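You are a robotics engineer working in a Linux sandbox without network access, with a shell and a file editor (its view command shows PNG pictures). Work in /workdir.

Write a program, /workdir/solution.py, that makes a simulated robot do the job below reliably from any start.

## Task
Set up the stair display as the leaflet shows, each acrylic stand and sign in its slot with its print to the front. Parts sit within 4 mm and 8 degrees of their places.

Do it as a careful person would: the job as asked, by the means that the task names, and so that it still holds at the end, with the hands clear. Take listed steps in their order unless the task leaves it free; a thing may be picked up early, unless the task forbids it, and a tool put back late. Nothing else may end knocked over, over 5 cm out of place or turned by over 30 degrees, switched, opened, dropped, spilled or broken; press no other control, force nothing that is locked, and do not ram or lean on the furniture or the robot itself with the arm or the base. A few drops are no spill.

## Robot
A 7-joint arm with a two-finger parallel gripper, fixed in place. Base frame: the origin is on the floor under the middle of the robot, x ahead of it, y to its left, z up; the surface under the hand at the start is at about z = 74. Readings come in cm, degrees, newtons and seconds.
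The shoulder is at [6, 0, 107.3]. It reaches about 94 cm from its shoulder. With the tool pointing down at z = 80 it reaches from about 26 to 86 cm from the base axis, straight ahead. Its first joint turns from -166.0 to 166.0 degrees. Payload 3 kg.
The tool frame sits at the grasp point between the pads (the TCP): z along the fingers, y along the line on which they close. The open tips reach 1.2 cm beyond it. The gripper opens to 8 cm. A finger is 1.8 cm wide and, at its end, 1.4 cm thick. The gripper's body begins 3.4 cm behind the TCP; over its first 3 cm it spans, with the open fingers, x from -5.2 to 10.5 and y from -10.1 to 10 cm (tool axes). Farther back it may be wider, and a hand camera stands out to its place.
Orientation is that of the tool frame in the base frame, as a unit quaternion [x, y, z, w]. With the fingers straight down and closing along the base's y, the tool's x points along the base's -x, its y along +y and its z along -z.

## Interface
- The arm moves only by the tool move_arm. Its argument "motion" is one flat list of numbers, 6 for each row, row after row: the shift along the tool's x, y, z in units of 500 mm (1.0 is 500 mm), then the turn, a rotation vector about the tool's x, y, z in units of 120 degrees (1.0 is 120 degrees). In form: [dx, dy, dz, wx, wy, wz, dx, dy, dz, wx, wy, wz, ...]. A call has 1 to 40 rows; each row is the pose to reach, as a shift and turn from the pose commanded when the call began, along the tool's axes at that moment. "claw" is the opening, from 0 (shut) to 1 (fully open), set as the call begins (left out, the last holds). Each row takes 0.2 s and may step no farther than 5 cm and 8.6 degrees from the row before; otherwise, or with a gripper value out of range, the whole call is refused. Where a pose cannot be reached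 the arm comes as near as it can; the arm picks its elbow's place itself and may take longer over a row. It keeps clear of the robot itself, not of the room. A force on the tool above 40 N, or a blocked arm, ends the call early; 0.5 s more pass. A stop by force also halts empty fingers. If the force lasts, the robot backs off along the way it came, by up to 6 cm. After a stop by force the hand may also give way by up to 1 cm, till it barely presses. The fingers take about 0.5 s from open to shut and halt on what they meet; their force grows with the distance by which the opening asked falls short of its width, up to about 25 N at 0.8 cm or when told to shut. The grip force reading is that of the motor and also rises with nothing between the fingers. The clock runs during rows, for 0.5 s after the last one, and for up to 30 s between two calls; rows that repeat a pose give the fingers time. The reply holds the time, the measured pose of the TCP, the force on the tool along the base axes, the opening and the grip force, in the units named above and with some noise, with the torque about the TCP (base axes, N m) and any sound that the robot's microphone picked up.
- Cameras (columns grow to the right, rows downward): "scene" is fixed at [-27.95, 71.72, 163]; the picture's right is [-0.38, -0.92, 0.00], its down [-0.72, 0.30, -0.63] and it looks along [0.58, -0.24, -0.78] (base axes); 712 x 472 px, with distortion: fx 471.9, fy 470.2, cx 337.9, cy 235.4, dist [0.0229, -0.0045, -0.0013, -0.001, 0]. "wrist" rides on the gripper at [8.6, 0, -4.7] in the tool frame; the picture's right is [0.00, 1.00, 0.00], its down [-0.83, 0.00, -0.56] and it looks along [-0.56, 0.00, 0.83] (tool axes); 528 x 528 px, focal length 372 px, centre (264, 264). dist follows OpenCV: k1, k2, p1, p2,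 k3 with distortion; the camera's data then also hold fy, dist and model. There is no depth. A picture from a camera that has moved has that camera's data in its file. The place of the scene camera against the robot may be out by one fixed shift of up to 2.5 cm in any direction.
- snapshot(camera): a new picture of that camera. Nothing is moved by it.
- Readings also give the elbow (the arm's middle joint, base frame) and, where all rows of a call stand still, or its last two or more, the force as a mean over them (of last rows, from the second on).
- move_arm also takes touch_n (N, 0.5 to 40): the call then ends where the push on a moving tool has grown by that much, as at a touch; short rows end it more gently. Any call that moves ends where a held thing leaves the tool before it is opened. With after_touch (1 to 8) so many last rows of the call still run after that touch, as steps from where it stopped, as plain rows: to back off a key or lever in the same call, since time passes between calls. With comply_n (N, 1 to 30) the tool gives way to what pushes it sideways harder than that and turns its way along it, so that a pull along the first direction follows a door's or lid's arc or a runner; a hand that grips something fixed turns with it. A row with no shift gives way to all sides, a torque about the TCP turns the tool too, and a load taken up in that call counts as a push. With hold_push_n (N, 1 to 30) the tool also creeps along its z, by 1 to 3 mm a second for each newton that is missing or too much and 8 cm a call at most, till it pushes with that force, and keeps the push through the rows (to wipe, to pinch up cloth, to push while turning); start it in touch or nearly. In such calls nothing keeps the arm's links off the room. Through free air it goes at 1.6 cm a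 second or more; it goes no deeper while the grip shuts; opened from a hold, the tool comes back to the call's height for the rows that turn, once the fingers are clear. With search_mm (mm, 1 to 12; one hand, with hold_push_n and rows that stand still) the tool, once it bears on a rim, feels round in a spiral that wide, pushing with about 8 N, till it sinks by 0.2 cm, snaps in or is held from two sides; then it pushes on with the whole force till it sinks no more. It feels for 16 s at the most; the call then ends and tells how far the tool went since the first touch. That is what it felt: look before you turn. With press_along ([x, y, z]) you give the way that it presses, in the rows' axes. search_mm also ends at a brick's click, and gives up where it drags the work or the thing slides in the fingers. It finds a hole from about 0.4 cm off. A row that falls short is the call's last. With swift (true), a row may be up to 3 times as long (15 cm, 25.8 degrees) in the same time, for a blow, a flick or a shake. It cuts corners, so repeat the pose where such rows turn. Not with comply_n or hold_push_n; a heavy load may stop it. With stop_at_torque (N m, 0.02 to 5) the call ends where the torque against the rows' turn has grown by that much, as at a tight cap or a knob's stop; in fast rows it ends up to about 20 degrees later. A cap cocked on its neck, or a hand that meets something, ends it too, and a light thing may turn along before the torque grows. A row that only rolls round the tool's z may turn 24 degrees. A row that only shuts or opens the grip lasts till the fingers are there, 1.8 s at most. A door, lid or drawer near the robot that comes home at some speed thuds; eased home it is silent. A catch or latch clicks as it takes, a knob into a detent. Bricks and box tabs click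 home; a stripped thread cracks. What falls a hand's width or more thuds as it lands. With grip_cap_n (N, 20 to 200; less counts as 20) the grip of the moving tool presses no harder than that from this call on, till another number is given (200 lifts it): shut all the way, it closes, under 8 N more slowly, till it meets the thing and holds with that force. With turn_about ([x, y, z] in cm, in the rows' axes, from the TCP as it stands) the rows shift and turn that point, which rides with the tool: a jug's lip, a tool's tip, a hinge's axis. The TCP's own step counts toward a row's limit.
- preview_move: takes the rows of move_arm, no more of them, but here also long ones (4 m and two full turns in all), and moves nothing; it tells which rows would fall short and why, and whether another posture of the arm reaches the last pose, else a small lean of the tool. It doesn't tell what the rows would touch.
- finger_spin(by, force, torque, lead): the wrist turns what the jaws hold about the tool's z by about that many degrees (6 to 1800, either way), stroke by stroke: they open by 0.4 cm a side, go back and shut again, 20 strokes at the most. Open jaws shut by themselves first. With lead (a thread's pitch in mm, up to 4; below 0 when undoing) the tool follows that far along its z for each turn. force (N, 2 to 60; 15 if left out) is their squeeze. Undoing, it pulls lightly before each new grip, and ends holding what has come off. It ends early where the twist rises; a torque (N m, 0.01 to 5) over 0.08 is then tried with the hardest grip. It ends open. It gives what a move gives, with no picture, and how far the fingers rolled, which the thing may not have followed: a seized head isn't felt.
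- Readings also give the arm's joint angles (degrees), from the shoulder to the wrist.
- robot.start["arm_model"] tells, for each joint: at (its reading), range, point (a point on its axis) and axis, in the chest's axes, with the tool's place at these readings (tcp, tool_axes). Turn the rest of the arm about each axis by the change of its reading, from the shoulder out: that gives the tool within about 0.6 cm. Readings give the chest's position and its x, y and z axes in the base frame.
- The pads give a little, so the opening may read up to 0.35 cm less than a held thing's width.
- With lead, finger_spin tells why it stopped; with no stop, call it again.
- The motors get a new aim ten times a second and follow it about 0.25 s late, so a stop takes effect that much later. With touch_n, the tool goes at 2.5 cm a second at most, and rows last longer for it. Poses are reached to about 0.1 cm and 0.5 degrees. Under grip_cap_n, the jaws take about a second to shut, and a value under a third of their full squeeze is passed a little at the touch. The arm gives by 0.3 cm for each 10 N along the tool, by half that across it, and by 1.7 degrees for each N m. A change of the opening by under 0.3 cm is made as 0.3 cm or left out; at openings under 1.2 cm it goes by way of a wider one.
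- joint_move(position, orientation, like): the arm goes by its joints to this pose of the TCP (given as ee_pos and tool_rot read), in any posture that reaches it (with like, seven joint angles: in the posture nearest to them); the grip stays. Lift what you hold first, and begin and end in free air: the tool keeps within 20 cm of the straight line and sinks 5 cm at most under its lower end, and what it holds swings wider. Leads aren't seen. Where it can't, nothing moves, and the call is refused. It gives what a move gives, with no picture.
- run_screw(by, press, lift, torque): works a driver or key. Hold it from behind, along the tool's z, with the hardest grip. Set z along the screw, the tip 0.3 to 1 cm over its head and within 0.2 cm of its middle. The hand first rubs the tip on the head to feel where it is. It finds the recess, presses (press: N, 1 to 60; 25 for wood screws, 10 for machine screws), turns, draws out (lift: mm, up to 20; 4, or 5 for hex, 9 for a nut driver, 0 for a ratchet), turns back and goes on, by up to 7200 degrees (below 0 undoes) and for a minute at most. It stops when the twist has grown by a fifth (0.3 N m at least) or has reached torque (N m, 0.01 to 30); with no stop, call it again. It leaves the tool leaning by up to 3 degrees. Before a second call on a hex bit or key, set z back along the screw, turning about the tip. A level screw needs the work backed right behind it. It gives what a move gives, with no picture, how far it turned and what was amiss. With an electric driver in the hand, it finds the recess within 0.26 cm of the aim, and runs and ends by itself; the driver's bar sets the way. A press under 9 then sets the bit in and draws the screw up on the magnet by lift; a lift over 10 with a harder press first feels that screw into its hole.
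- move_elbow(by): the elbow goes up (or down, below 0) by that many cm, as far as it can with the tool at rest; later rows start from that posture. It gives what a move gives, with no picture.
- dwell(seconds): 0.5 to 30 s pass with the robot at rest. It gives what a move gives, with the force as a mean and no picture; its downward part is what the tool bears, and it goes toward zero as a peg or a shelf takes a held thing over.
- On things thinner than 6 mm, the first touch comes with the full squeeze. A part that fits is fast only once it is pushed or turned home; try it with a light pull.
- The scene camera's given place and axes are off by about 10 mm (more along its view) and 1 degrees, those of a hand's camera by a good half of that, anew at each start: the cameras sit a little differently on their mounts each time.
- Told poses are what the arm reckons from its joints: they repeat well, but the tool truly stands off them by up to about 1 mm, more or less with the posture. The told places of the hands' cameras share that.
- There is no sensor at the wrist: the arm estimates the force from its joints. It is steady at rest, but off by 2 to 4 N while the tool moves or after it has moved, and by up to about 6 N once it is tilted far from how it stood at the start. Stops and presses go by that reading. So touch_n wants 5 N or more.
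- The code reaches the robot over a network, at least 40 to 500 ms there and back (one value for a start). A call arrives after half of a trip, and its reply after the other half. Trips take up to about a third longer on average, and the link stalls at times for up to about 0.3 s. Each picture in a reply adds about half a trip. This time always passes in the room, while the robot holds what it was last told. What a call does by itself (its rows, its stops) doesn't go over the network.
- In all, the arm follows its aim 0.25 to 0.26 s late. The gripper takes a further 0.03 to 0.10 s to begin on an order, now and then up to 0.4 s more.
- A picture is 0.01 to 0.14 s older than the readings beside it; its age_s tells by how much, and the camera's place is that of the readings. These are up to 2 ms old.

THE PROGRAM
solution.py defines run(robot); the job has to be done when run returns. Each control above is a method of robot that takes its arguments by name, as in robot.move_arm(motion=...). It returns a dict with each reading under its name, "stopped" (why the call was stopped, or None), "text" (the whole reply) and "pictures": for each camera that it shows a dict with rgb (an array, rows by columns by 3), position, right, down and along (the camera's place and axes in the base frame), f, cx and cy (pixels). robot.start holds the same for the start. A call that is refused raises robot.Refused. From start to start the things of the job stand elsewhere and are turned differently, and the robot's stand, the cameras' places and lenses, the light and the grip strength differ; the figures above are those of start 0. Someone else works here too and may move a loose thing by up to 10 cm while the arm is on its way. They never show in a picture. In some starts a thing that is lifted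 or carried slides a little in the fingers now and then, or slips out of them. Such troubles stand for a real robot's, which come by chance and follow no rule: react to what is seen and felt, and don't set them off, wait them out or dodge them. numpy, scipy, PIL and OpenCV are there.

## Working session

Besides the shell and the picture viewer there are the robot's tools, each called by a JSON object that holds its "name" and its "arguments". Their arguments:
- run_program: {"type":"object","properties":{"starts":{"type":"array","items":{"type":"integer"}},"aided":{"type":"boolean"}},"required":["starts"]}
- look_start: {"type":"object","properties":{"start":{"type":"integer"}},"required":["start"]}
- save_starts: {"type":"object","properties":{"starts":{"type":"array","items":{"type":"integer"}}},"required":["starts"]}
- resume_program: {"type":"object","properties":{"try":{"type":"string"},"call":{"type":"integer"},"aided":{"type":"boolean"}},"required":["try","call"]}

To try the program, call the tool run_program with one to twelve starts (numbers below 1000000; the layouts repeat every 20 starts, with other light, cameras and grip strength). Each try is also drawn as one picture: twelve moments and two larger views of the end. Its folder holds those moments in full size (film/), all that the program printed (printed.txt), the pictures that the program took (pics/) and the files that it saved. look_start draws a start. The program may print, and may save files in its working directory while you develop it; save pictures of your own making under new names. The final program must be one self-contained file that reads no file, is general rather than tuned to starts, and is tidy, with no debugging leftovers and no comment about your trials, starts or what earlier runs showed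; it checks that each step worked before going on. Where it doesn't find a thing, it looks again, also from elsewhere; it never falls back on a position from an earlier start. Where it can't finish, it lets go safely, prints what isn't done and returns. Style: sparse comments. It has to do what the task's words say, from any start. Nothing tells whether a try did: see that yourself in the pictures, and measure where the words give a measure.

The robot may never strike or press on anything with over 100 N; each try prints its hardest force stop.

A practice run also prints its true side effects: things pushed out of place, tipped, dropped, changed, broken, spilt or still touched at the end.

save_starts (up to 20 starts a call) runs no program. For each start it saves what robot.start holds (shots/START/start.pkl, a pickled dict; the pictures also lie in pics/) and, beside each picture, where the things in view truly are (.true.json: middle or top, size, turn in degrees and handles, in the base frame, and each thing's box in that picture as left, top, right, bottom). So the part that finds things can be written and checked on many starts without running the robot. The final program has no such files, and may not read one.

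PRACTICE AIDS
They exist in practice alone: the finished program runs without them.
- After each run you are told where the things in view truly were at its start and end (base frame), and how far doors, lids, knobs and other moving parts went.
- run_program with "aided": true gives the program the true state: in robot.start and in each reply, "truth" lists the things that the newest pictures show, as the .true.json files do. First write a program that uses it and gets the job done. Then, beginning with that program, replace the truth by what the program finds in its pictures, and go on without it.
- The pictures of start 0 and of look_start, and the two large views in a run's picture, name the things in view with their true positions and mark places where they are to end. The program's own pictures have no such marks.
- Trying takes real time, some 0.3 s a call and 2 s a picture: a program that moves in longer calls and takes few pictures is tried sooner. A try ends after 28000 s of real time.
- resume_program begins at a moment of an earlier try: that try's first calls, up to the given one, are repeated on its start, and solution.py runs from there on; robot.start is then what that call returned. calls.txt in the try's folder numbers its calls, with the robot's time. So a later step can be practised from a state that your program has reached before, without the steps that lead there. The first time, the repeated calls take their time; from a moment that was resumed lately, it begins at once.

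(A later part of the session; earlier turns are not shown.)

```bash
cd /workdir && cat dev/src/80_job.py
```

```text
# ---------------------------------------------------------------- the job

# In the leaflet's order: what goes in, and the slots that it may go in.
GOALS = ([("side panel", [("groove", -1), ("groove", 1)])] * 2
         + [("shelf", [("step", k)]) for k in range(3)]
         + [(ROWS[k][j], [("shelf", k, j)]) for k, order in ((2, (0, 1, 2)), (1, (0, 1, 2)), (0, (0, 2, 1))) for j in order]
         + [("name plate", ["front"])])
# Offsets along and across a slot with which a part is offered to it, one after the other.
NUDGES = (0, 0), (0, 0), (.14, 0), (-.14, 0), (0, .12), (0, -.12), (.35, 0), (-.35, 0), (0, .27), (0, -.27)


class Job:
    def __init__(self, robot):
        self.world = World()
        self.hand = Hand(robot, self.world)
        self.arm = self.hand.arm
        self.finder = Finder(self.hand, self.world)
        self.tries, self.delays = [0] * len(GOALS), [0] * len(GOALS)

    def unfinished(self):
        left = []
        for i, (name, slots) in enumerate(GOALS):
            done = sum(bool(p and p.seat.proper) for p in map(self.world.holder, slots))
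            if done <= GOALS[:i].count(GOALS[i]):
                left.append(i)
        return left

    def work(self):
        self.finder.survey()
        for _ in range(3):
            while self.advance():
                pass
            if self.inspect():
                break

    def advance(self):
        """Tries the next step that is open; one that is stuck waits for the others. False if there is none."""
        left = self.unfinished()
        free = [i for i in left if self.tries[i] < 16 and self.delays[i] < 4
                and not any(GOALS[k][0] in ("side panel", "shelf") and GOALS[k] != GOALS[i] for k in left if k < i)]
        if not free:
            return False
        i = min(free, key=lambda i: self.delays[i] + 2.5 * (GOALS[i][0] == "name plate"))
        self.tries[i] += 1
        try:
            self.install(*GOALS[i], self.delays[i])
        except Trouble as trouble:
            print(f"{GOALS[i][0]}: {trouble}")
            self.delays[i] += isinstance(trouble, Stuck)
            self.recover(trouble)
        return True

    def recover(self, trouble):
        """Frees the hand, finds what has fallen and makes sure that the display has not suffered."""
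        hand = self.hand
        for attempt in range(5):
            try:
                if isinstance(trouble, Dropped):
                    part, centre = hand.held, hand.held.middle
                    hand.held = part.T = None
                    hand.line(shift(0, 0, 8) @ self.arm.aim)
                    self.finder.search(part, centre)
                elif hand.held:
                    self.set_down(not attempt and not isinstance(trouble, Askew))
                if not isinstance(trouble, Stuck):
                    self.inspect()
                return
            except Trouble as further:
                print(further)
                trouble = further
        if hand.held:
            raise trouble

    def install(self, name, slots, delays):
        world = self.world
        parts = [p for p in world.parts if p.name == name and not (p.seat and p.seat.proper)]
        for part in parts:
            if part.T is None and all(p.T is None for p in parts):
                self.finder.search(part, (part.last, world.base.middle, world.tray.middle, part.last)[delays])
            elif delays and part.T is not None and not part.seat:
                self.finder.search(part, part.middle)
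        parts = [p for p in parts if p.T is not None and not (p.seat and p.seat.proper)]
        fallen = [p for p in parts if p.fallen and not p.seat]

        def goals(part):
            return [s for s in world.open_seats(part) if s.proper and s.slot in slots]

        if not parts or any(self.carry(some, goals, world.steps, world.detours, world.rescues)
                            for some in (fallen, [p for p in parts if p not in fallen])):
            return
        if not (delays and any(map(self.drag, fallen)) or delays > 1 and any(map(self.uncover, fallen))):
            raise Stuck("no way to grip it")

    def carry(self, parts, goals, *ways):
        """Takes the best step that one of the ways offers; False if there is none."""
        step = next((s for s in self.world.options(parts, goals, ways) if self.within_reach(s)), None)
        if step:
            self.pick(step)
            self.place(step.seat, step.release)
        return step is not None

    def uncover(self, part):
        """Takes out again what keeps the hand from a fallen part, and gets that part into the open."""
        world = self.world
        blockers = world.blockers(part)
        if not blockers or not all(self.carry([p], world.spare_seats, world.steps) for p in blockers):
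            return False
        self.finder.search(part, part.middle)
        return self.carry([part], world.spare_seats, world.steps, world.rescues)

    def within_reach(self, step):
        grip = GRIPS[step.part.shape][step.grip]
        pick, put = step.part.T @ step.take @ grip.tool, step.seat.T @ step.release @ grip.tool
        path = [*self.hand.route(self.arm.aim, pick, 8, self.arm.joints[6]), *[pick] * 4, *self.hand.route(pick, put, 8), put]
        return self.arm.can_follow(path)

    def opening(self, part, T, width):
        """The widest useful opening that the things round a tool pose leave room for."""
        gaps = np.clip(width + np.array([1.6, 1.2, .9, .7, .55]), 1.3, 8)
        room = clearance(np.array([T] * len(gaps)), gaps, self.world.points(part), part.corners[:, 2].min())
        return gaps[np.argmax(room >= min(.45, room.max() - .03))]

    def pick(self, step):
        hand, arm, part = self.hand, self.arm, step.part
        grip, planned = GRIPS[part.shape][step.grip], part.T
        reach, back = step.take @ grip.tool, shift(0, 0, -step.run_up)
        gap = self.opening(part, part.T @ reach, grip.width)
        for _ in range(3):
            T = hand.above(part.T @ reach @ back, gap)
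            top = max(b.corners[:, 2].max() for b in self.world.group(part.root))
            hand.travel(shift(0, 0, max(0, top + 3.5 - T[2, 3])) @ T, gap)
            view = hand.snap()
            steady = self.finder.locate(part, view)
            if apart(planned, part.T)[0] > 1 or apart(planned, part.T)[1] > 4:
                raise Trouble("it has been moved")
            if steady:
                break
        if part.host and not self.finder.refit(part, [view], (.04, .04, .04, .5, .5, .3), least=.25):
            self.finder.search(part, part.middle)
            raise Trouble("it was not in its slot")
        T = part.T @ reach
        thin = grip.flat and part.shape is not SHELF
        if self.descend(shift(0, 0, .4 * thin) @ T, step.run_up) and thin and not hand.line(shift(0, 0, -.15) @ T, .1, touch_n=5):
            hand.line(shift(0, 0, .04) @ arm.aim)
        reached = arm.tool[2, 3] - T[2, 3] < .3 and apart(arm.tool, T)[0] < .5
        if not reached or not -.4 < arm.grip(0) - grip.width < .3:
            self.doubt(part, grip)
            arm.grip(gap)
            self.rise(step.run_up)
            raise Trouble("the grip missed" if reached else "something is in the fingers' way")
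        error = inv(T) @ arm.tool
        hand.held, hand.grip = part, grip
        hand.hold = grip.tool @ pose(error[:3, 3] * (1, 0, 1), rot(rotvec(error) * Y))
        loose, part.seat, part.host = not part.seat, None, None
        if step.run_up:
            hand.line(shift(0, 0, .3) @ arm.aim, .3)
            hand.line(arm.aim @ back, .6)
        hand.line(shift(0, 0, 1.5) @ arm.aim, .6)
        if loose:
            self.finder.see_held(hand.snap())

    @staticmethod
    def doubt(part, grip):
        """Makes a grip that has failed, and those like it, less welcome; after a few failures they are barred."""
        alike = np.array([max(apart(g.tool, grip.tool) * np.array([1, .1])) < 1.2 for g in GRIPS[part.shape]])
        part.doubts = part.doubts + np.where(alike, np.where(part.doubts > 4, np.inf, 1.5), 0)

    def descend(self, T, run_up=0):
        """Comes to a pose from straight above, and over the run-up along the fingers. False at a touch."""
        start = shift(0, 0, .3) @ T @ shift(0, 0, -run_up) if run_up else T
        self.hand.line(shift(0, 0, self.arm.aim[2, 3] - start[2, 3]) @ start)
        return self.hand.line(start, .5, touch_n=8) and (not run_up or self.hand.line(T, .4, touch_n=8))

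    def rise(self, run_up=0):
        hand, arm = self.hand, self.arm
        if run_up:
            hand.line(shift(0, 0, .3) @ arm.aim @ shift(0, 0, -run_up), 1, touch_n=10)
        hand.line(shift(0, 0, 1) @ hand.above(arm.aim, arm.gap), 1.5)

    def drag(self, part):
        """Draws a part that cannot be gripped to a more open place; False if there is no way to."""
        hand, arm = self.hand, self.arm
        for T, run_up, move in itertools.islice(self.world.drags(part), 8):
            above = hand.above(T @ shift(0, 0, -run_up), 0)
            if arm.can_follow([*hand.route(arm.aim, above, 8, arm.joints[6]), *[T] * 4, pose(move) @ T]):
                hand.travel(above, 0)
                if self.descend(shift(0, 0, .5) @ T, run_up) and not hand.line(shift(0, 0, -.6) @ T, .1, touch_n=5):
                    push = dict(hold_push_n=7, press_along=(-arm.aim[2, :3]).tolist())
                    arm.run([arm.aim] * 4 + paced([arm.aim, pose(move) @ arm.aim], .3, .3), **push)
                centre = part.middle + arm.tool[:3, 3] - T[:3, 3]
                self.rise(run_up)
                self.finder.search(part, centre)
                return True
        return False

    def place(self, seat, release):
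        part = self.hand.held
        if seat.host:
            self.put(seat, release)
            self.check(part)
        else:
            self.lay(seat.T)

    def lay(self, T):
        """Lays the held part on the table and finds how it has come to rest."""
        hand, arm, part = self.hand, self.arm, self.hand.held
        hand.travel(hand.above(T @ hand.hold, arm.gap))
        self.finder.see_held(hand.snap())
        lowest = min(part.corners[:, 2].min(), apply(arm.tool, hand_points(arm.gap))[:, 2].min())
        down = shift(0, 0, TABLE - lowest) @ arm.aim
        if hand.line(shift(0, 0, .6) @ down, .5, touch_n=8):
            hand.line(shift(0, 0, -.4) @ down, .12, touch_n=5)
        self.let_go(3 * (not hand.grip.flat))
        was_flat, part.T = abs(part.T[2, 2]) > .9, lying(part, TABLE)
        if was_flat and self.finder.refit(part, [hand.snap()], (.5, .5, .05, .05, .05, 5), least=.65):
            self.finder.settle(part)
        else:
            self.finder.search(part, part.middle)

    def put(self, seat, release):
        hand, arm, part = self.hand, self.arm, self.hand.held
        entry = seat.depth - release[1, 3]
        nudges = list(NUDGES)

        def tool(height):
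            return shift(0, 0, height) @ seat.T @ release @ hand.hold

        def steady():
            view = hand.snap()
            if not self.finder.see_held(view, len(nudges) < len(NUDGES)):
                raise Askew("it has shifted in the fingers")
            return self.finder.locate(seat.host, view)

        for _ in range(4):
            hand.travel(hand.above(tool(entry), arm.gap))
            if not steady():
                continue
            while nudges:
                height = arm.aim[2, 3] - tool(0)[2, 3]
                hand.line(tool(height))
                if len(nudges) < len(NUDGES) or not entry + .6 < height < entry + 2:
                    if not hand.line(tool(entry + 1), .5, touch_n=8):
                        raise Trouble("something is in the way")
                    if not steady():
                        break
                off = pose(rot(np.radians(heading(seat.T)) * Z) @ (*nudges.pop(0), 0))
                hand.line(off @ tool(entry + .45), .5)
                slack = .22 if part.shape is PANEL and len(nudges) > 5 else min(entry - .36, .55)
                if self.insert(off @ tool(0), .12 * (entry == seat.depth)) < slack:
                    self.let_go()
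                    part.sit(seat)
                    return
                hand.line(shift(0, 0, .5) @ arm.aim, .5)
            else:
                self.doubt(part, hand.grip)
                raise Trouble("it does not go in")
        raise Trouble("its place is not clear to see")

    def insert(self, goal, beyond):
        """Lowers the part by touch; gives how far it stays above the goal."""
        arm, left = self.arm, np.inf
        for force in (7, 10, 13, 13):
            through = self.hand.line(shift(0, 0, goal[2, 3] - beyond - arm.aim[2, 3]) @ arm.aim, .16, touch_n=force)
            left, before = arm.tool[2, 3] - goal[2, 3], left
            if through or left < .15 or left > before - .05:
                break
        return left

    def let_go(self, run_up=0):
        hand, part = self.hand, self.hand.held
        gap = self.opening(part, self.arm.tool, hand.grip.width)
        hand.held = None
        self.arm.grip(gap)
        self.rise(run_up)

    def set_down(self, slots_too):
        """Puts what the hand holds in the handiest safe place."""
        world, part, grip = self.world, self.hand.held, self.hand.grip
        wanted, points = np.array([g is grip and not g.rough for g in GRIPS[part.shape]]), world.points(part)
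        seats = world.spare_seats(part) if slots_too else world.table_seats(part)
        costs = [world.costs(part, s.T, points, wanted).min() + apart(s.T, part.T)[1] / 90 for s in seats]
        seat = seats[np.argmin(costs)] if np.isfinite(min(costs, default=np.inf)) else world.resting(part, grip)
        if not seat:
            raise Trouble(f"no place for the {part.name}")
        self.place(seat, world.releases(part, seat)[0][1])

    def fault(self, part, views):
        """How a seated part is off: None if it sits well, 'high' if it has to go farther in, 'hidden' or 'lost'."""
        seat = part.seat
        there = part.at(seat.T)
        others = self.world.known(*self.world.group(part))
        frame = upright_frame(there)
        sigma = np.array([.05, .05, .06, .7, .7, .4])
        best = least_move([there], views, others, frame, (sigma, sigma * (2, 2, 7, 4, 3, 4)))
        if best.count < 15:
            return "hidden"
        move, most = best.move, best.quality + .04
        half = {PANEL: 7.8, SHELF: 10.8, PLATE: 5}.get(part.shape)
        for end in (-half, half) if half else ():
            # One end may rest on the rim.
            foot = frame @ shift(end, 0, there.corners[:, 2].min() - frame[2, 3])
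            tipped = foot @ turn(Y, np.degrees(seat.depth / (2 * end))) @ inv(foot)
            found = fit([part.at(tipped @ there.T)], views, others, frame, sigma * (2, 1, 2, 2, 1, 2))
            if found.quality > most:
                move, most = found.move @ tipped, found.quality
        rise = (apply(move, there.corners) - there.corners)[:, 2]
        if most < .42 or rise.min() < -.5:
            return "lost"
        if rise.max() < .25:
            return None
        part.T = move @ there.T
        return "high"

    def check(self, part):
        """Makes sure that a part sits in its seat, pressing it home if need be."""
        hand, finder = self.hand, self.finder
        views = [hand.snap()]
        for attempt in range(4):
            if attempt or part.shape in (PANEL, SHELF):
                views = [hand.look(part.middle, 17 + part.shape.radius, 55, self.front_of(part))] + views[:attempt == 1]
            finder.refit(part.root, views)
            fault = self.fault(part, views)
            if fault is None or attempt and fault == "hidden":
                part.sit(part.seat)
                self.check_print(part, views)
                return
            if fault == "high" and attempt in (1, 2):
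                self.press(part)
            elif attempt:
                break
        finder.search(part, part.middle)
        if not part.seat:
            raise Trouble("it did not stay in its slot")

    def check_print(self, part, views):
        others = self.world.known(part)
        if print_side(part, views, others) < 1.2 * part.fallen:
            views = self.finder.see_faces(part, [], others)
            votes = print_side(part, views, others)
            part.fallen = votes < 1.2
            if votes < -1:
                part.T = max(lookalikes(part), key=lambda b: print_side(b, views, others)).T
                part.seat = part.host = None
                self.finder.settle(part)
                raise Trouble("it is the wrong way round")

    def front_of(self, part):
        """The bearing from which to look at a seated part's face."""
        bearing = heading(part.T) + 90
        if part.shape is PANEL:
            return bearing + 180 * (abs(wrap(bearing - bearing_of(part.middle))) > 90)
        return heading(part.root.T) + 90

    def press(self, part):
        hand, seated = self.hand, part.at(part.seat.T)
        top = part.shape.high[1]
        spots = {SHELF: [(-8.7, 0, 0), (8.7, 0, 0)], PANEL: [(-.2, 7.6, 0), (5, top, 0)]}.get(part.shape, [(0, top, 0)])
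        for spot in np.array(spots, float):
            point = apply(part.T, spot)
            point[2] = apply(seated.T, spot)[2]
            tools = np.array([pose(point) @ turn(Z, heading(seated.T) + a) @ turn(Y, t) @ DOWN @ shift(0, 0, -1.2)
                              for a in range(0, 360, 90) for t in (0, 15, -15)])
            room = clearance(tools, [0] * len(tools), self.world.points(part))
            cost = strain(tools) + np.where(room > .1, 3 * (1 - room), np.inf) + 9 * (1 + tools[:, 2, 2])
            if np.isfinite(cost.min()):
                T = tools[cost.argmin()]
                above = shift(0, 0, 1) @ hand.above(T, 0)
                hand.travel(above, 0)
                hand.line(shift(0, 0, -.1) @ T, .25, touch_n=10)
                hand.line(above)

    def inspect(self):
        """Looks the whole display over; True if all that was put in is still in place."""
        world, base = self.world, self.world.base
        for _ in range(2):
            views = [self.hand.look(apply(base.T, 6 * Z), 34, 52, heading(base.T) + 90)]
            if self.finder.locate(base, views[0]):
                break
        views.append(self.hand.look(apply(base.T, 6 * Z), 34, 65, unlike=views))
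        self.finder.refit(base, views)
        before = self.unfinished()
        for part in world.parts:
            if part.seat and part.seat.proper:
                try:
                    if self.fault(part, views):
                        self.check(part)
                    else:
                        self.check_print(part, views)
                except Trouble as trouble:
                    print(f"{part.name}: {trouble}")
        return self.unfinished() == before

    def withdraw(self):
        hand, arm = self.hand, self.arm
        if hand.held:
            hand.line(shift(0, 0, TABLE - hand.held.corners[:, 2].min()) @ arm.aim, .5, touch_n=6)
            self.let_go()
        hand.line(shift(0, 0, max(0, 104 - arm.aim[2, 3])) @ arm.aim)


def run(robot):
    job = Job(robot)
    for stage in (job.work, job.withdraw):
        try:
            stage()
        except Exception as error:
            print("Stopped:", repr(error))
    left = [GOALS[i][0] for i in job.unfinished()]
    print("Not in place: " + ", ".join(left) if left else "The display is set up.")
```

```bash
cd /workdir && cat dev/src/50_world.py dev/src/40_grasp.py
```

```text
# ---------------------------------------------------------------- what stands where, and what to do next

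class Seat(namedtuple("Seat", "slot proper host local depth")):
    """A place for a part: in a slot of that depth, or lying on the table."""

    @property
    def T(self):
        return self.local if self.host is None else self.host.T @ self.local


Step = namedtuple("Step", "cost part take grip seat release run_up", defaults=[0])
REGRIP_COST = 5.0
FLAT = [turn(Z, a) @ turn(Y, flip) for a in range(0, 360, 45) for flip in (0, 180)]
POSTURES = np.array([turn(Z, a) @ turn(Y, b) @ turn(X, c) @ DOWN
                     for a in range(0, 360, 45) for b in both(0, 15, 30, 45) for c in both(0, 20, 30, 40, 50)])


def effort(tools):
    """The cost of working with the tool in these poses."""
    tilt = np.degrees(np.arccos(np.clip(-tools[:, 2, 2], -1, 1)))
    return np.where(tilt > 62, np.inf, strain(tools) + (tilt / 45) ** 2 + 3 * np.clip(-tools[:, 2, 0] - .1, 0, 1) ** 2)


class World:
    def __init__(self):
        self.base = Body("base", BASE, ("wood",))
        self.tray = Body("tray", TRAY, ("wood",))
        self.rack = Body("rack", RACK, ("wood",))
        self.leaflet = Body("leaflet", LEAFLET, ("white",))
        self.panels = [Body("side panel", PANEL, ("pink",)) for _ in range(2)]
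        self.shelves = [Body("shelf", SHELF, ("teal", "glaring teal")) for _ in range(3)]
        self.stands = [Body(name, shape, ("white", name)) for name, shape in STANDS.items()]
        self.plate = Body("name plate", PLATE, ("navy", "dull navy"))
        self.parts = [*self.panels, *self.shelves, *self.stands, self.plate]
        self.bodies = [self.base, self.tray, self.rack, self.leaflet, *self.parts]
        self.bare = np.zeros((0, 2))
        for shelf in self.shelves:
            shelf.least_fit = .72

    def known(self, *without):
        return [b for b in self.bodies if b.T is not None and b not in without]

    def group(self, body):
        """A body and all that rides on it."""
        return [body] + [r for b in self.known() if b.host is body for r in self.group(b)]

    def move(self, body, move):
        for b in self.group(body):
            b.T = move @ b.T

    def holder(self, slot):
        return next((p for p in self.parts if p.seat and p.seat.slot == slot), None)

    def points(self, *without):
        return np.vstack([np.zeros((0, 3))] + [apply(b.T, b.shape.points) for b in self.known(*without)])

    def seats(self, part):
        """The slots that are free for a part, in every way that it goes in."""
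        def ways(slot, host, T, depth, final=False):
            return [Seat(slot, final and not a, host, T @ turn(Z, a) @ UPRIGHT, depth) for a in (0, 180)]

        seats = []
        if part.shape is PANEL:
            for s in (-1, 1):
                seats += ways(("groove", s), self.base, shift(10.8 * s, 1.2, -1.4) @ turn(Z, 90), 1.4, True)
                seats += ways(("rack", s), self.rack, shift(0, 3 * s, -1.2), 1.2)
        elif part.shape is SHELF:
            seats = [Seat(("step", k), True, self.base, shift(0, 1 + y, h - .4) @ turn(Z, a), 1.0)
                     for k, (y, h) in enumerate(STEPS) for a in (0, 180)]
        elif part.shape is PLATE:
            seats = ways("front", self.base, shift(0, -8.5, -1.4), 1.4, True)
            seats += ways("tray", self.tray, shift(0, 11.75, -1), 1.0)
            seats += [s._replace(proper=False, local=s.local @ shift(0, 5, 0) @ turn(Z, a) @ shift(0, -2, 0))
                      for s in seats for a in (90, -90)]
        else:
            for k, (x, y) in enumerate(TRAY_SLOTS):
                seats += ways(("tray", k), self.tray, shift(x, y, -1), 1.0)
            for k, j in itertools.product(range(3), range(3)):
                shelf = self.holder(("step", k))
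                if shelf:
                    way = round(shelf.T[:3, 0] @ self.base.T[:3, 0])
                    T = turn(Z, 90 - 90 * way) @ shift(6.4 * (j - 1), 0, -1)
                    seats += ways(("shelf", k, j), shelf, T, 1.0, ROWS[k][j] == part.name)
        return [s for s in seats if s.host.T is not None and self.holder(s.slot) in (None, part)]

    def covered(self, part, T):
        """Whether another part lies loose over the place that a part takes up at pose T."""
        for other in self.parts:
            if other is not part and other.T is not None and not other.seat:
                under = apply(other.T, other.shape.points) - np.arange(.4, 14, .4)[:, None, None] * Z
                under = apply(inv(T), under.reshape(-1, 3))
                under = under[((under > part.shape.low) & (under < part.shape.high)).all(1)]
                if (part.shape.distance(under) < 0).any():
                    return True
        return False

    def open_seats(self, part):
        return [s for s in self.seats(part) if not self.covered(part, s.T)]

    def spots(self, part):
        """The three freest spots of the table within easy reach."""
        room = cKDTree(self.points(part)[::5, :2]).query(self.bare)[0]
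        radius = np.linalg.norm(self.bare - SHOULDER[:2], axis=1)
        value = np.minimum(room, 16) - .15 * abs(radius - 56) - .05 * np.linalg.norm(self.bare - part.middle[:2], axis=1)
        value[room < min(part.shape.radius + 2, 11)] = -np.inf
        spots = []
        while len(spots) < 3 and np.isfinite(value).any():
            spots.append(self.bare[value.argmax()])
            value[np.linalg.norm(self.bare - spots[-1], axis=1) < 14] = -np.inf
        return spots

    def table_seats(self, part, turns=FLAT):
        """Ways to rest a part, turned in any of these ways, on the freest spots."""
        points = self.points(part)[::5] * (1, 1, 0) + TABLE * Z
        seats = []
        for spot, R in itertools.product(self.spots(part), turns):
            corners = apply(R, part.shape.corners - part.shape.middle)
            T = shift(*spot, TABLE - corners[:, 2].min()) @ R @ shift(*-part.shape.middle)
            if part.shape.distance(apply(inv(T), points[np.linalg.norm(points[:, :2] - spot, axis=1) < 16])).min(initial=9) > 1.5:
                seats.append(Seat(None, False, None, T, 0.0))
        return seats

    def spare_seats(self, part):
        """Places where a part may wait."""
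        return [s for s in self.open_seats(part) if s.host in (self.tray, self.rack)] + self.table_seats(part)

    def resting(self, part, grip):
        """Where to lay a part down that is held by any grip, as flat as the hand allows; None if nowhere."""
        seats = self.table_seats(part, POSTURES @ pose(R=grip.tool[:3, :3].T))
        if not seats:
            return None
        poses = np.array([s.T for s in seats])
        tools, points = poses @ grip.tool, self.points(part)
        cost = effort(tools) + (np.degrees(np.arccos(np.minimum(abs(poses[:, 2, 2]), 1))) / 25) ** 2
        cost += np.linalg.norm(poses[:, :2, 3] - part.middle[:2], axis=1) / 60
        free = (i for i in np.argsort(cost)[:np.isfinite(cost).sum()]
                if clearance(tools[i:i + 1], [grip.width + 1.2], points)[0] > .3)
        return next((seats[i] for i in free), None)

    def costs(self, part, T, points, wanted):
        """For each of a part's grips, the cost of having the hand on it at pose T."""
        grips = GRIPS[part.shape]
        tools = T @ np.array([g.tool for g in grips])
        cost = np.where(wanted, effort(tools), np.inf)
        check = np.flatnonzero(np.isfinite(cost))
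        if len(check):
            points = points[np.linalg.norm(points[:, :2] - apply(T, part.shape.middle)[:2], axis=1) < 42]
            room = clearance(tools[check], [max(1.3, grips[i].width + .55) for i in check], points,
                             apply(T, part.shape.corners)[:, 2].min())
            cost[check] += np.where(room > .1, (np.clip(.6 - room, 0, 1) / .28) ** 2, np.inf)
        return cost

    def releases(self, part, seat):
        """Poses, relative to the seat, in which a part may be let go to drop the rest of the way."""
        if part.shape is PANEL and seat.host:
            # Its low end goes in first: caught on the rim, it would swing round in the fingers.
            return [(0.0, shift(.03, .18, 0) @ turn(Z, 1.3))]
        found = [(0.0, np.eye(4))]
        if seat.proper and part.shape not in (PANEL, SHELF):
            found.append((.8, shift(0, seat.depth - .6, 0)))
            leans = ((4, .7), (5, .7), (6, .6), (6, .7), (7, .6)) if part.shape is PLATE else ((4, .55),)
            found += [(1.5 + (lean / 5) ** 2 + 4 * (.7 - inside), shift(0, seat.depth, 0) @ turn(X, lean) @ shift(0, -inside, 0))
                      for lean, inside in leans]
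        return found

    def takes(self, part, points):
        """For each grip, the cost of taking a part with it and the part's pose as it does: far off, it may be leant."""
        grips = GRIPS[part.shape]
        own = np.array([g.cost for g in grips]) + part.doubts
        leans = (0, 4, -4, 7, -7, 10, -10) if part.seat and part.shape is not SHELF and part.shape is not PANEL else (0,)
        poses = np.array([shift(0, 2, 0) @ turn(X, lean) @ shift(0, -2, 0) for lean in leans])
        costs, wanted = [], np.array([not g.rough for g in grips])
        for lean, take in zip(leans, poses):
            costs.append(own + (lean / 4) ** 2 + self.costs(part, part.T @ take, points, wanted))
            if not lean:
                wanted &= np.array([g.width < 1 for g in grips]) & (posture(part.T @ [g.tool for g in grips])[0] > 70)
        return np.min(costs, axis=0), poses[np.argmin(costs, axis=0)]

    def steps(self, part, seats):
        """Ways to take a part straight to one of the seats."""
        points = self.points(part)
        start, takes = self.takes(part, points)
        steps = []
        for seat in seats:
            for extra, release in self.releases(part, seat):
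                cost = start + extra + self.costs(part, seat.T @ release, points, np.isfinite(start))
                steps += [Step(cost[i], part, takes[i], i, seat, release) for i in np.flatnonzero(np.isfinite(cost))]
        return steps

    def detours(self, part, goals):
        """First steps of the ways to a goal on which the part is put down and gripped anew, the best first."""
        grips, points = GRIPS[part.shape], self.points(part)
        own = np.array([g.cost for g in grips]) + REGRIP_COST
        exact = np.array([not g.rough for g in grips])
        start, takes = self.takes(part, points)
        if not goals or not np.isfinite(start).any():
            return []
        seats = [s for s in self.open_seats(part) if not s.proper and part.shape is not SHELF] + self.table_seats(part)
        seats = [s for s in seats if max(apart(s.T, part.T)) > 1]
        if not seats:
            return []
        table = np.array([self.costs(part, s.T, points, exact) for s in seats])
        finish = np.min([extra + self.costs(part, s.T @ release, points, exact)
                         for s in goals for extra, release in self.releases(part, s)], axis=0)
        for _ in range(4):
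            left = (table + own + finish).min(1)
            finish = np.minimum(finish, (table + left[:, None]).min(0))
        cost = start + REGRIP_COST + table + left[:, None]
        order = [np.unravel_index(i, cost.shape) for i in np.argsort(cost, axis=None)[:200]]
        return [Step(cost[k, i], part, takes[i], i, seats[k], self.releases(part, seats[k])[0][1])
                for k, i in order if np.isfinite(cost[k, i])]

    def loose_grips(self, part):
        """Any grips at all with which a fallen part can be lifted out, with their costs, the best first."""
        grips = GRIPS[part.shape]
        cost = [g.cost for g in grips] + self.costs(part, part.T, self.points(part), True) + part.doubts
        return ((cost[i], i) for i in np.argsort(cost)[:min(120, np.isfinite(cost).sum())]
                if self.run_up(part, grips[i].tool, grips[i].width) is not None)

    def rescues(self, part, goals):
        """Ways to take a fallen part as it comes and lay it on the bare table."""
        steps = [Step(cost, part, np.eye(4), i, self.resting(part, GRIPS[part.shape][i]), np.eye(4))
                 for cost, i in (() if part.seat else itertools.islice(self.loose_grips(part), 8))]
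        return [s for s in steps if s.seat]

    def options(self, parts, goals, ways):
        """Steps for any of the parts that the hand has room for, those of the first ways first."""
        for way in ways:
            steps = sorted((s for p in parts for s in way(p, goals(p))), key=lambda s: s.cost)
            steps = (s if s.part.seat else s._replace(run_up=self.run_up(s.part, *GRIPS[s.part.shape][s.grip][:2]))
                     for s in steps[:80])
            yield from itertools.islice((s for s in steps if s.run_up is not None), 12)

    def blockers(self, part):
        """The fewest seated parts, the last to go in first, that keep the hand from a fallen part."""
        def free_without(parts):
            poses = [p.T for p in parts]
            for p in parts:
                p.T = None
            free = next(self.loose_grips(part), None) is not None
            for p, T in zip(parts, poses):
                p.T = T
            return free

        out = sorted((p for p in self.parts if p.seat and p.seat.proper and p.shape is not PANEL),
                     key=lambda p: (p.shape is not SHELF, p.middle[2]))
        if not free_without(out):
            return []
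        for p in list(out):
            under = any(q is p.host or q.shape is p.shape is SHELF and q.middle[2] < p.middle[2] for q in out)
            if not under and free_without([q for q in out if q is not p]):
                out.remove(p)
        return out[::-1]

    def around(self, part):
        """Points on the things near a part, but for those that it has pushed aside."""
        found = [apply(b.T, b.shape.points) for b in self.known(part)]
        found = np.vstack([p for p in found if part.shape.distance(apply(inv(part.T), p)).min() > -.15])
        return found[np.linalg.norm(found[:, :2] - part.middle[:2], axis=1) < part.shape.radius + 11]

    def run_up(self, part, hold, width, carries=True):
        """How far back along its fingers the hand is free to rise from a loose part; None if it never is."""
        points, around, T = self.points(*[part][carries:]), self.around(part), part.T @ hold
        points = points[np.linalg.norm(points[:, :2] - T[:2, 3], axis=1) < 35]
        for back in (0, 2, 4, 6, 9):
            path = np.array([shift(0, 0, .3) @ T @ shift(0, 0, -d) for d in range(back)]
                            + [shift(0, 0, h) @ T @ shift(0, 0, -back) for h in (.3, 1, 2, 3, 4.5, 6, 8, 10, 12, 15)])
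            if not np.isfinite(strain(path[:back + 1])).all() or clearance(path, [width + .7] * len(path), points).min() < .05:
                continue
            if not carries or all(part.shape.distance(apply(hold @ inv(P), around)).min(initial=0) > -.2 for P in path):
                return back
        return None

    def drags(self, part):
        """Ways to draw a part to a more open place under the shut fingertips: a tool pose, its run-up and a shift."""
        points, middle, floor = self.points(part), part.middle, part.corners[:, 2].min()
        walls, around = (p[p[:, 2] > floor + .3] for p in (points, self.around(part)))
        moves = np.array([rot(np.radians(a) * Z) @ (d, 0, 0) for a in range(0, 360, 15) for d in (3, 6, 9)] + [0 * X])
        ends = (middle + moves)[:, :2]
        radius = np.linalg.norm(ends - SHOULDER[:2], axis=1)
        value = np.minimum(cKDTree(walls[:, :2]).query(ends)[0], 12) - 2 * np.maximum(abs(radius - 56) - 18, 0)
        good = (value > value[-1] + 1) & (cKDTree(self.bare).query(ends)[0] < 3)
        for k in np.flatnonzero(good):
            room = [part.shape.distance(apply(inv(part.T), around - t * moves[k])).min(initial=1) for t in np.linspace(0, 1, 7)]
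            good[k] = min(room) > min(room[0], .5) - .15
        sites = part.shape.skin[part.shape.skin[:, 1, 2] * part.T[2, 2] > .5, 0]
        inner = sites * (1, 1, 0) + part.shape.middle * Z
        sites = apply(part.T, sites[np.all([part.shape.distance(inner + .7 * d) < .01 for d in (X, Y, -X, -Y)], axis=0)])
        tips = [turn(Z, a) @ turn(Y, t) @ DOWN @ shift(-.9 * np.sign(t), 0, -1.2) for a in range(0, 360, 30)
                for t in both(0, 15, 30, 45, 58)]
        tools = np.array([pose(site) @ tip for site in sites for tip in tips]).reshape(-1, 4, 4)
        cost = effort(tools) + np.repeat(np.linalg.norm(sites - middle, axis=1) / part.shape.radius, len(tips))
        for i in np.argsort(cost)[:min(1500, np.isfinite(cost).sum() * good.any())]:
            T = tools[i]
            back = self.run_up(part, inv(part.T) @ T, -.7, False) if clearance(T[None], [0], points, floor)[0] > .2 else None
            # Pulled, a part trails the fingers; pushed, it swings round.
            worth = value - .1 * np.linalg.norm(moves, axis=1) + .3 * unit(moves) @ (sites[i // len(tips)] - middle)
            for k in sorted(np.flatnonzero(good & (back is not None)), key=lambda k: -worth[k]):
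                path = np.array([pose(t * moves[k]) @ T for t in (.25, .5, .75, 1)])
                if np.isfinite(strain(path)).all() and clearance(path, [0] * 4, points, floor).min() > .2:
                    yield T, back, moves[k]
                    break


# ---------------------------------------------------------------- the hand and its grips

def finger_boxes(gap):
    g = gap / 2
    return [(-.9, .9, g, g + 1.45, -.7, 1.2), (-1, 1, g, g + 2, -1.6, -.7), (-1.05, 1.05, g, g + 2.6, -3.4, -1.6)]


def hand_boxes(gap):
    """The hand's half with y above zero: fingers, palm, motor, camera, its stalk and the wrist."""
    return np.array(finger_boxes(gap) + [
        (-1.8, 1.8, -9.6, 9.6, -4.8, -3.35), (-2.3, 2.3, -10, 10, -12, -4.8), (-4.2, 0, -1.8, 1.8, -9, -3.65),
        (-5.3, 0, -1.8, 1.8, -9, -4.35), (6.7, 10.6, -1.8, 1.8, -7.4, -3.35), (0, 9, -1.2, 1.2, -11, -5.5),
        (-5, 5, -5, 5, -30, -10)]).reshape(-1, 3, 2)


def hand_points(gap):
    points = np.vstack([np.stack(np.meshgrid(*[np.linspace(a, b, int((b - a) / 2.5) + 2) for a, b in box]), -1)
                        .reshape(-1, 3) for box in hand_boxes(gap)])
    return np.vstack([points, points * (1, -1, 1)])


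CAMERA = np.array([8.6, 0, -4.7])
FINGER = Shape([box_corners(b) for b in finger_boxes(0)], step=1.0)


def forearm_balls(tools):
    wrist, way = posture(tools)[3:]
    return np.stack([wrist - way * d for d in (0, 9, 18)], 1)


def clearance(tools, gaps, points, support=TABLE):
    """Room between hand poses and points, up to 1 cm. Fingertips may come down to the support's height."""
    room = np.ones(len(tools))
    for i, (T, gap, balls) in enumerate(zip(tools, gaps, forearm_balls(tools))):
        boxes = hand_boxes(gap)
        middle, half = boxes.mean(2), (boxes[..., 1] - boxes[..., 0]) / 2
        lowest = T[2, 3] + middle @ (T[2, 0], -abs(T[2, 1]), T[2, 2]) - half @ abs(T[2, :3])
        if lowest[0] < TABLE - .1:
            room[i] = 0
            continue
        room[i] = min(1, lowest[1:].min() - TABLE, balls[:, 2].min() - 7 - TABLE)
        near = points[points[:, 2] > min(lowest.min(), balls[:, 2].min() - 7) - 1]
        if len(near) and room[i] > 0:
            if balls[:, 2].min() - 8 < near[:, 2].max():
                room[i] = min(room[i], np.sqrt(((near[::4, None] - balls) ** 2).sum(2).min()) - 7)
            p = (near - T[:3, 3]) @ T[:3, :3]
            p[:, 1] = abs(p[:, 1])
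            keep = (p[:, 2] < 2.2) & (p[:, 1] < 11) & (p[:, 0] > -6.3) & (p[:, 0] < 11.6)
            d = np.linalg.norm(np.maximum(abs(p[keep, None] - middle) - half, 0), axis=2)
            d[(near[keep, 2] < support + .12) & (lowest[0] > support - .1), 0] = 1
            room[i] = min(room[i], d.min(initial=1))
    return room


Grip = namedtuple("Grip", "tool width cost flat rough", defaults=[False])


def pinch(tcp, way, across, width, cost, flat=False):
    return [Grip(pose(tcp, np.array([np.cross(y, way), y, way]).T), width, cost, flat) for y in (across, -across)]


def face_grips(shape, centre, angles, overlaps, cost=0.0):
    """Grips on the two faces, coming in over the outline toward a point of it."""
    grips = []
    for angle in angles:
        way = rot(np.radians(angle) * Z) @ -Y
        rim = shape.entry(centre - 30 * way, way[None])[0] - 30
        for overlap in overlaps if np.isfinite(rim) else ():
            grips += pinch(centre + way * (rim + overlap - 1.2), way, Z, shape.high[2] - shape.low[2],
                           cost + (max(2.2 - overlap, 0) / .8) ** 2 + (angle / 60) ** 2 * (abs(angle) < 60))
    return grips


def edge_grips(site, width, tilts, depths, cost):
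    """Grips across an upright part's width, with the site that far behind the fingertips."""
    ways = [rot(np.radians(tilt) * X) @ -Y for tilt in tilts]
    return [g for way in ways for depth in depths
            for g in pinch(site + way * (depth - 1.2), way, X, width, cost + (max(1.3 - depth, 0) / .7) ** 2)]


def flat_grips(shape, site, across, width, tilts, cost, sides=(1, -1), lift=.07):
    """Grips across a part that lies on a face, with the fingertips just off what it lies on."""
    pad = np.mgrid[-.88:.89:.11, -.6:1.21:.1].reshape(2, -1).T
    half, along = (shape.high[2] - shape.low[2]) / 2, np.cross(across, Z)
    grips = []
    for side, tilt in itertools.product(sides, tilts):
        way = rot(np.radians(tilt) * across) @ (-side * Z)
        points = pad @ np.array([np.cross(across, way), way])
        height = side * points[:, 2] - (side * points[:, 2]).min() + lift
        touching = points[height < 2 * half].mean(0)
        rise = lift - half - (side * points[:, 2]).min()
        grips += pinch(site - along * (touching @ along) + side * rise * Z, way, across, width, cost, True)
    return grips


def slanted_grips(shape, site, across, width):
    """Grips across a part that leans, with the fingertips just above its lower edge."""
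    thickness, grips = shape.high[2] - shape.low[2], []
    for side, roll, tilt in itertools.product((1, -1), np.radians(both(8, 16, 24, 30)), both(0, 25)):
        R = rot(roll * np.cross(across, Z))
        way, drop = R @ rot(np.radians(tilt) * across) @ (-side * Z), width * abs(np.sin(roll))
        tips = site - side * R[:, 2] * ((drop + thickness * np.cos(roll)) / 2 - .1 - abs(tilt) / 70)
        if drop < 2.1 and width > 3:
            grips += pinch(tips - 1.2 * way, way, R @ across, width * np.cos(roll) + thickness * abs(np.sin(roll)), 1 + drop)
    return grips


def rough_grips(shape, centres, spans):
    """Grips from all round, good enough to get a part out of an awkward place. A span is a site, an axis and a width."""
    grips = [g for c in centres for g in face_grips(shape, np.array(c, float), range(-180, 180, 15), (1.0, 1.6, 2.2))]
    for site, across, width in spans:
        grips += flat_grips(shape, np.array(site, float), across, width, range(-55, 56, 10), .5)
        for angle, depth in itertools.product(range(0, 360, 12), (.7, 1.3)):
            way = rot(np.radians(angle) * across) @ Z
            grips += pinch(site + way * (depth - 1.2), way, across, width, 1.6 - depth)
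        grips += slanted_grips(shape, np.array(site, float), across, width)
    return [g._replace(rough=True, cost=g.cost + np.linalg.norm(g.tool[:3, 3] - shape.middle) / 3) for g in grips]


def diagonals(shape):
    """Spans across a small flat shape, slantwise, whose two ends the pads can hold."""
    spans = []
    for angle in (20, 40, 60, 120, 140, 160):
        axis = rot(np.radians(angle) * Z) @ X
        ends = shape.corners[np.argsort(shape.corners @ axis)[[0, -1]]] * (1, 1, 0)
        if np.linalg.norm(np.cross(ends[1] - ends[0], axis)) < 1.2:
            spans.append((ends.mean(0), axis, (ends[1] - ends[0]) @ axis))
    return spans


def both(*angles):
    return sorted({a * s for a in angles for s in (1, -1)})


def stand_grips(shape):
    right, left = (shape.corners[shape.corners[:, 0] * s > (shape.corners[:, 0] * s).max() - .03] for s in (1, -1))
    shorter = min((right, left), key=lambda side: np.ptp(side[:, 1]))
    site = np.array([shape.middle[0], shorter[:, 1].mean(), 0])
    width = shape.high[0] - shape.low[0]
    depths = (.6, .95, 1.3)
    if np.ptp(shorter[:, 1]) > 2:
        site[1], depths = shorter[:, 1].max(), (1.1, 1.4, 1.8, 2.3)
    grips = face_grips(shape, 3.6 * Y, both(0, 15, 30, 45, 75), (1.0, 1.25, 1.5, 1.8, 2.2, 2.7))
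    grips += edge_grips(site, width, both(0, 8, 15, 24, 35, 45), depths, 1.0)
    site[1] = min(site[1], 4.35)
    grips += flat_grips(shape, site, X, width, both(0, 15, 25, 35, 40, 45, 50), 1.5)
    spans = [(site, X, width), (shape.middle * Y, Y, shape.high[1]), (.05 * Y, X, 2), *diagonals(shape)]
    return grips + rough_grips(shape, [3.3 * Y], spans)


LYING = both(0, 15, 25, 35, 42, 48)
GRIPS = {shape: stand_grips(shape) for shape in STANDS.values()}
# Held by its faces, a panel pivots in the fingers at a light touch.
GRIPS[PANEL] = (edge_grips(np.array([5.2, 10.2, 0]), 5.2, both(0, 10, 20, 27, 34, 41, 48), (1.6, 2.0, 2.4), 0)
                + face_grips(PANEL, np.array([5.2, 8, 0]), both(0, 15, 30, 45), (2.4, 3.2, 3.9), 2.0)
                + face_grips(PANEL, np.array([0, 4, 0]), (0, 15, 30, 45), (1.8, 2.6), 1.5)
                + flat_grips(PANEL, np.array([5.2, 8.7, 0]), X, 5.2, LYING, 1.5)
                + flat_grips(PANEL, np.array([0, 3.8, 0]), Y, 7.6, both(0, 20), 2.5)
                + flat_grips(PANEL, np.array([-5.2, 2.0, 0]), Y, 4.0, both(0, 20), 3.0)
                + rough_grips(PANEL, [(5.2, 8, 0), (5.2, 2.5, 0), (0, 3, 0), (-5.2, 1.5, 0)],
                              [((5.2, 8.7, 0), X, 5.2), ((-.2, 3.8, 0), Y, 7.6), ((-5.4, 2, 0), Y, 4)]))
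# With the camera close to it, a shelf would hide everything else.
GRIPS[SHELF] = [g._replace(cost=g.cost + (max(7 - abs(apply(g.tool, CAMERA)[2] + .5), 0) / 1.8) ** 2)
                for x in (0, -3.2, 3.2, -7, 7)
                for g in flat_grips(SHELF, np.array([x, 0, -.5]), Y, 4.4, both(0, 12, 18, 25, 38), (x / 4) ** 2, lift=.14)]
GRIPS[SHELF] += [g for s in (1, -1) for tilt in both(0, 25) for way in [rot(np.radians(tilt) * Z) @ (s * Y)]
                 for g in pinch(np.array([3.2, -1.4 * s, -.5]), way, Z, 1.0, 2.0)]
GRIPS[SHELF] += rough_grips(SHELF, [(-9, 0, -.5), (9, 0, -.5)], [((x, 0, -.5), Y, 4.4) for x in (-11, -7, -3, 3, 7, 11)])
GRIPS[PLATE] = (face_grips(PLATE, 2 * Y, both(0, 7, 15, 180), (.9, 1.05, 1.2, 1.4, 1.7, 2.2))
                + [g for x in (-1, 1) for g in face_grips(PLATE, np.array([3.2 * x, 2.2, 0]),
                                                          [-x * a for a in (0, 35, 45, 55, 90)], (1.2, 1.7, 2.4), 1)]
                + [g for x in (-3.8, 0, 3.8) for g in flat_grips(PLATE, np.array([x, 2, 0]), Y, 4.0, LYING, 1.5)]
                + rough_grips(PLATE, [(x, 2, 0) for x in (-3, 0, 3)], [((x, 2, 0), Y, 4) for x in (-4.2, 0, 4.2)]))
```

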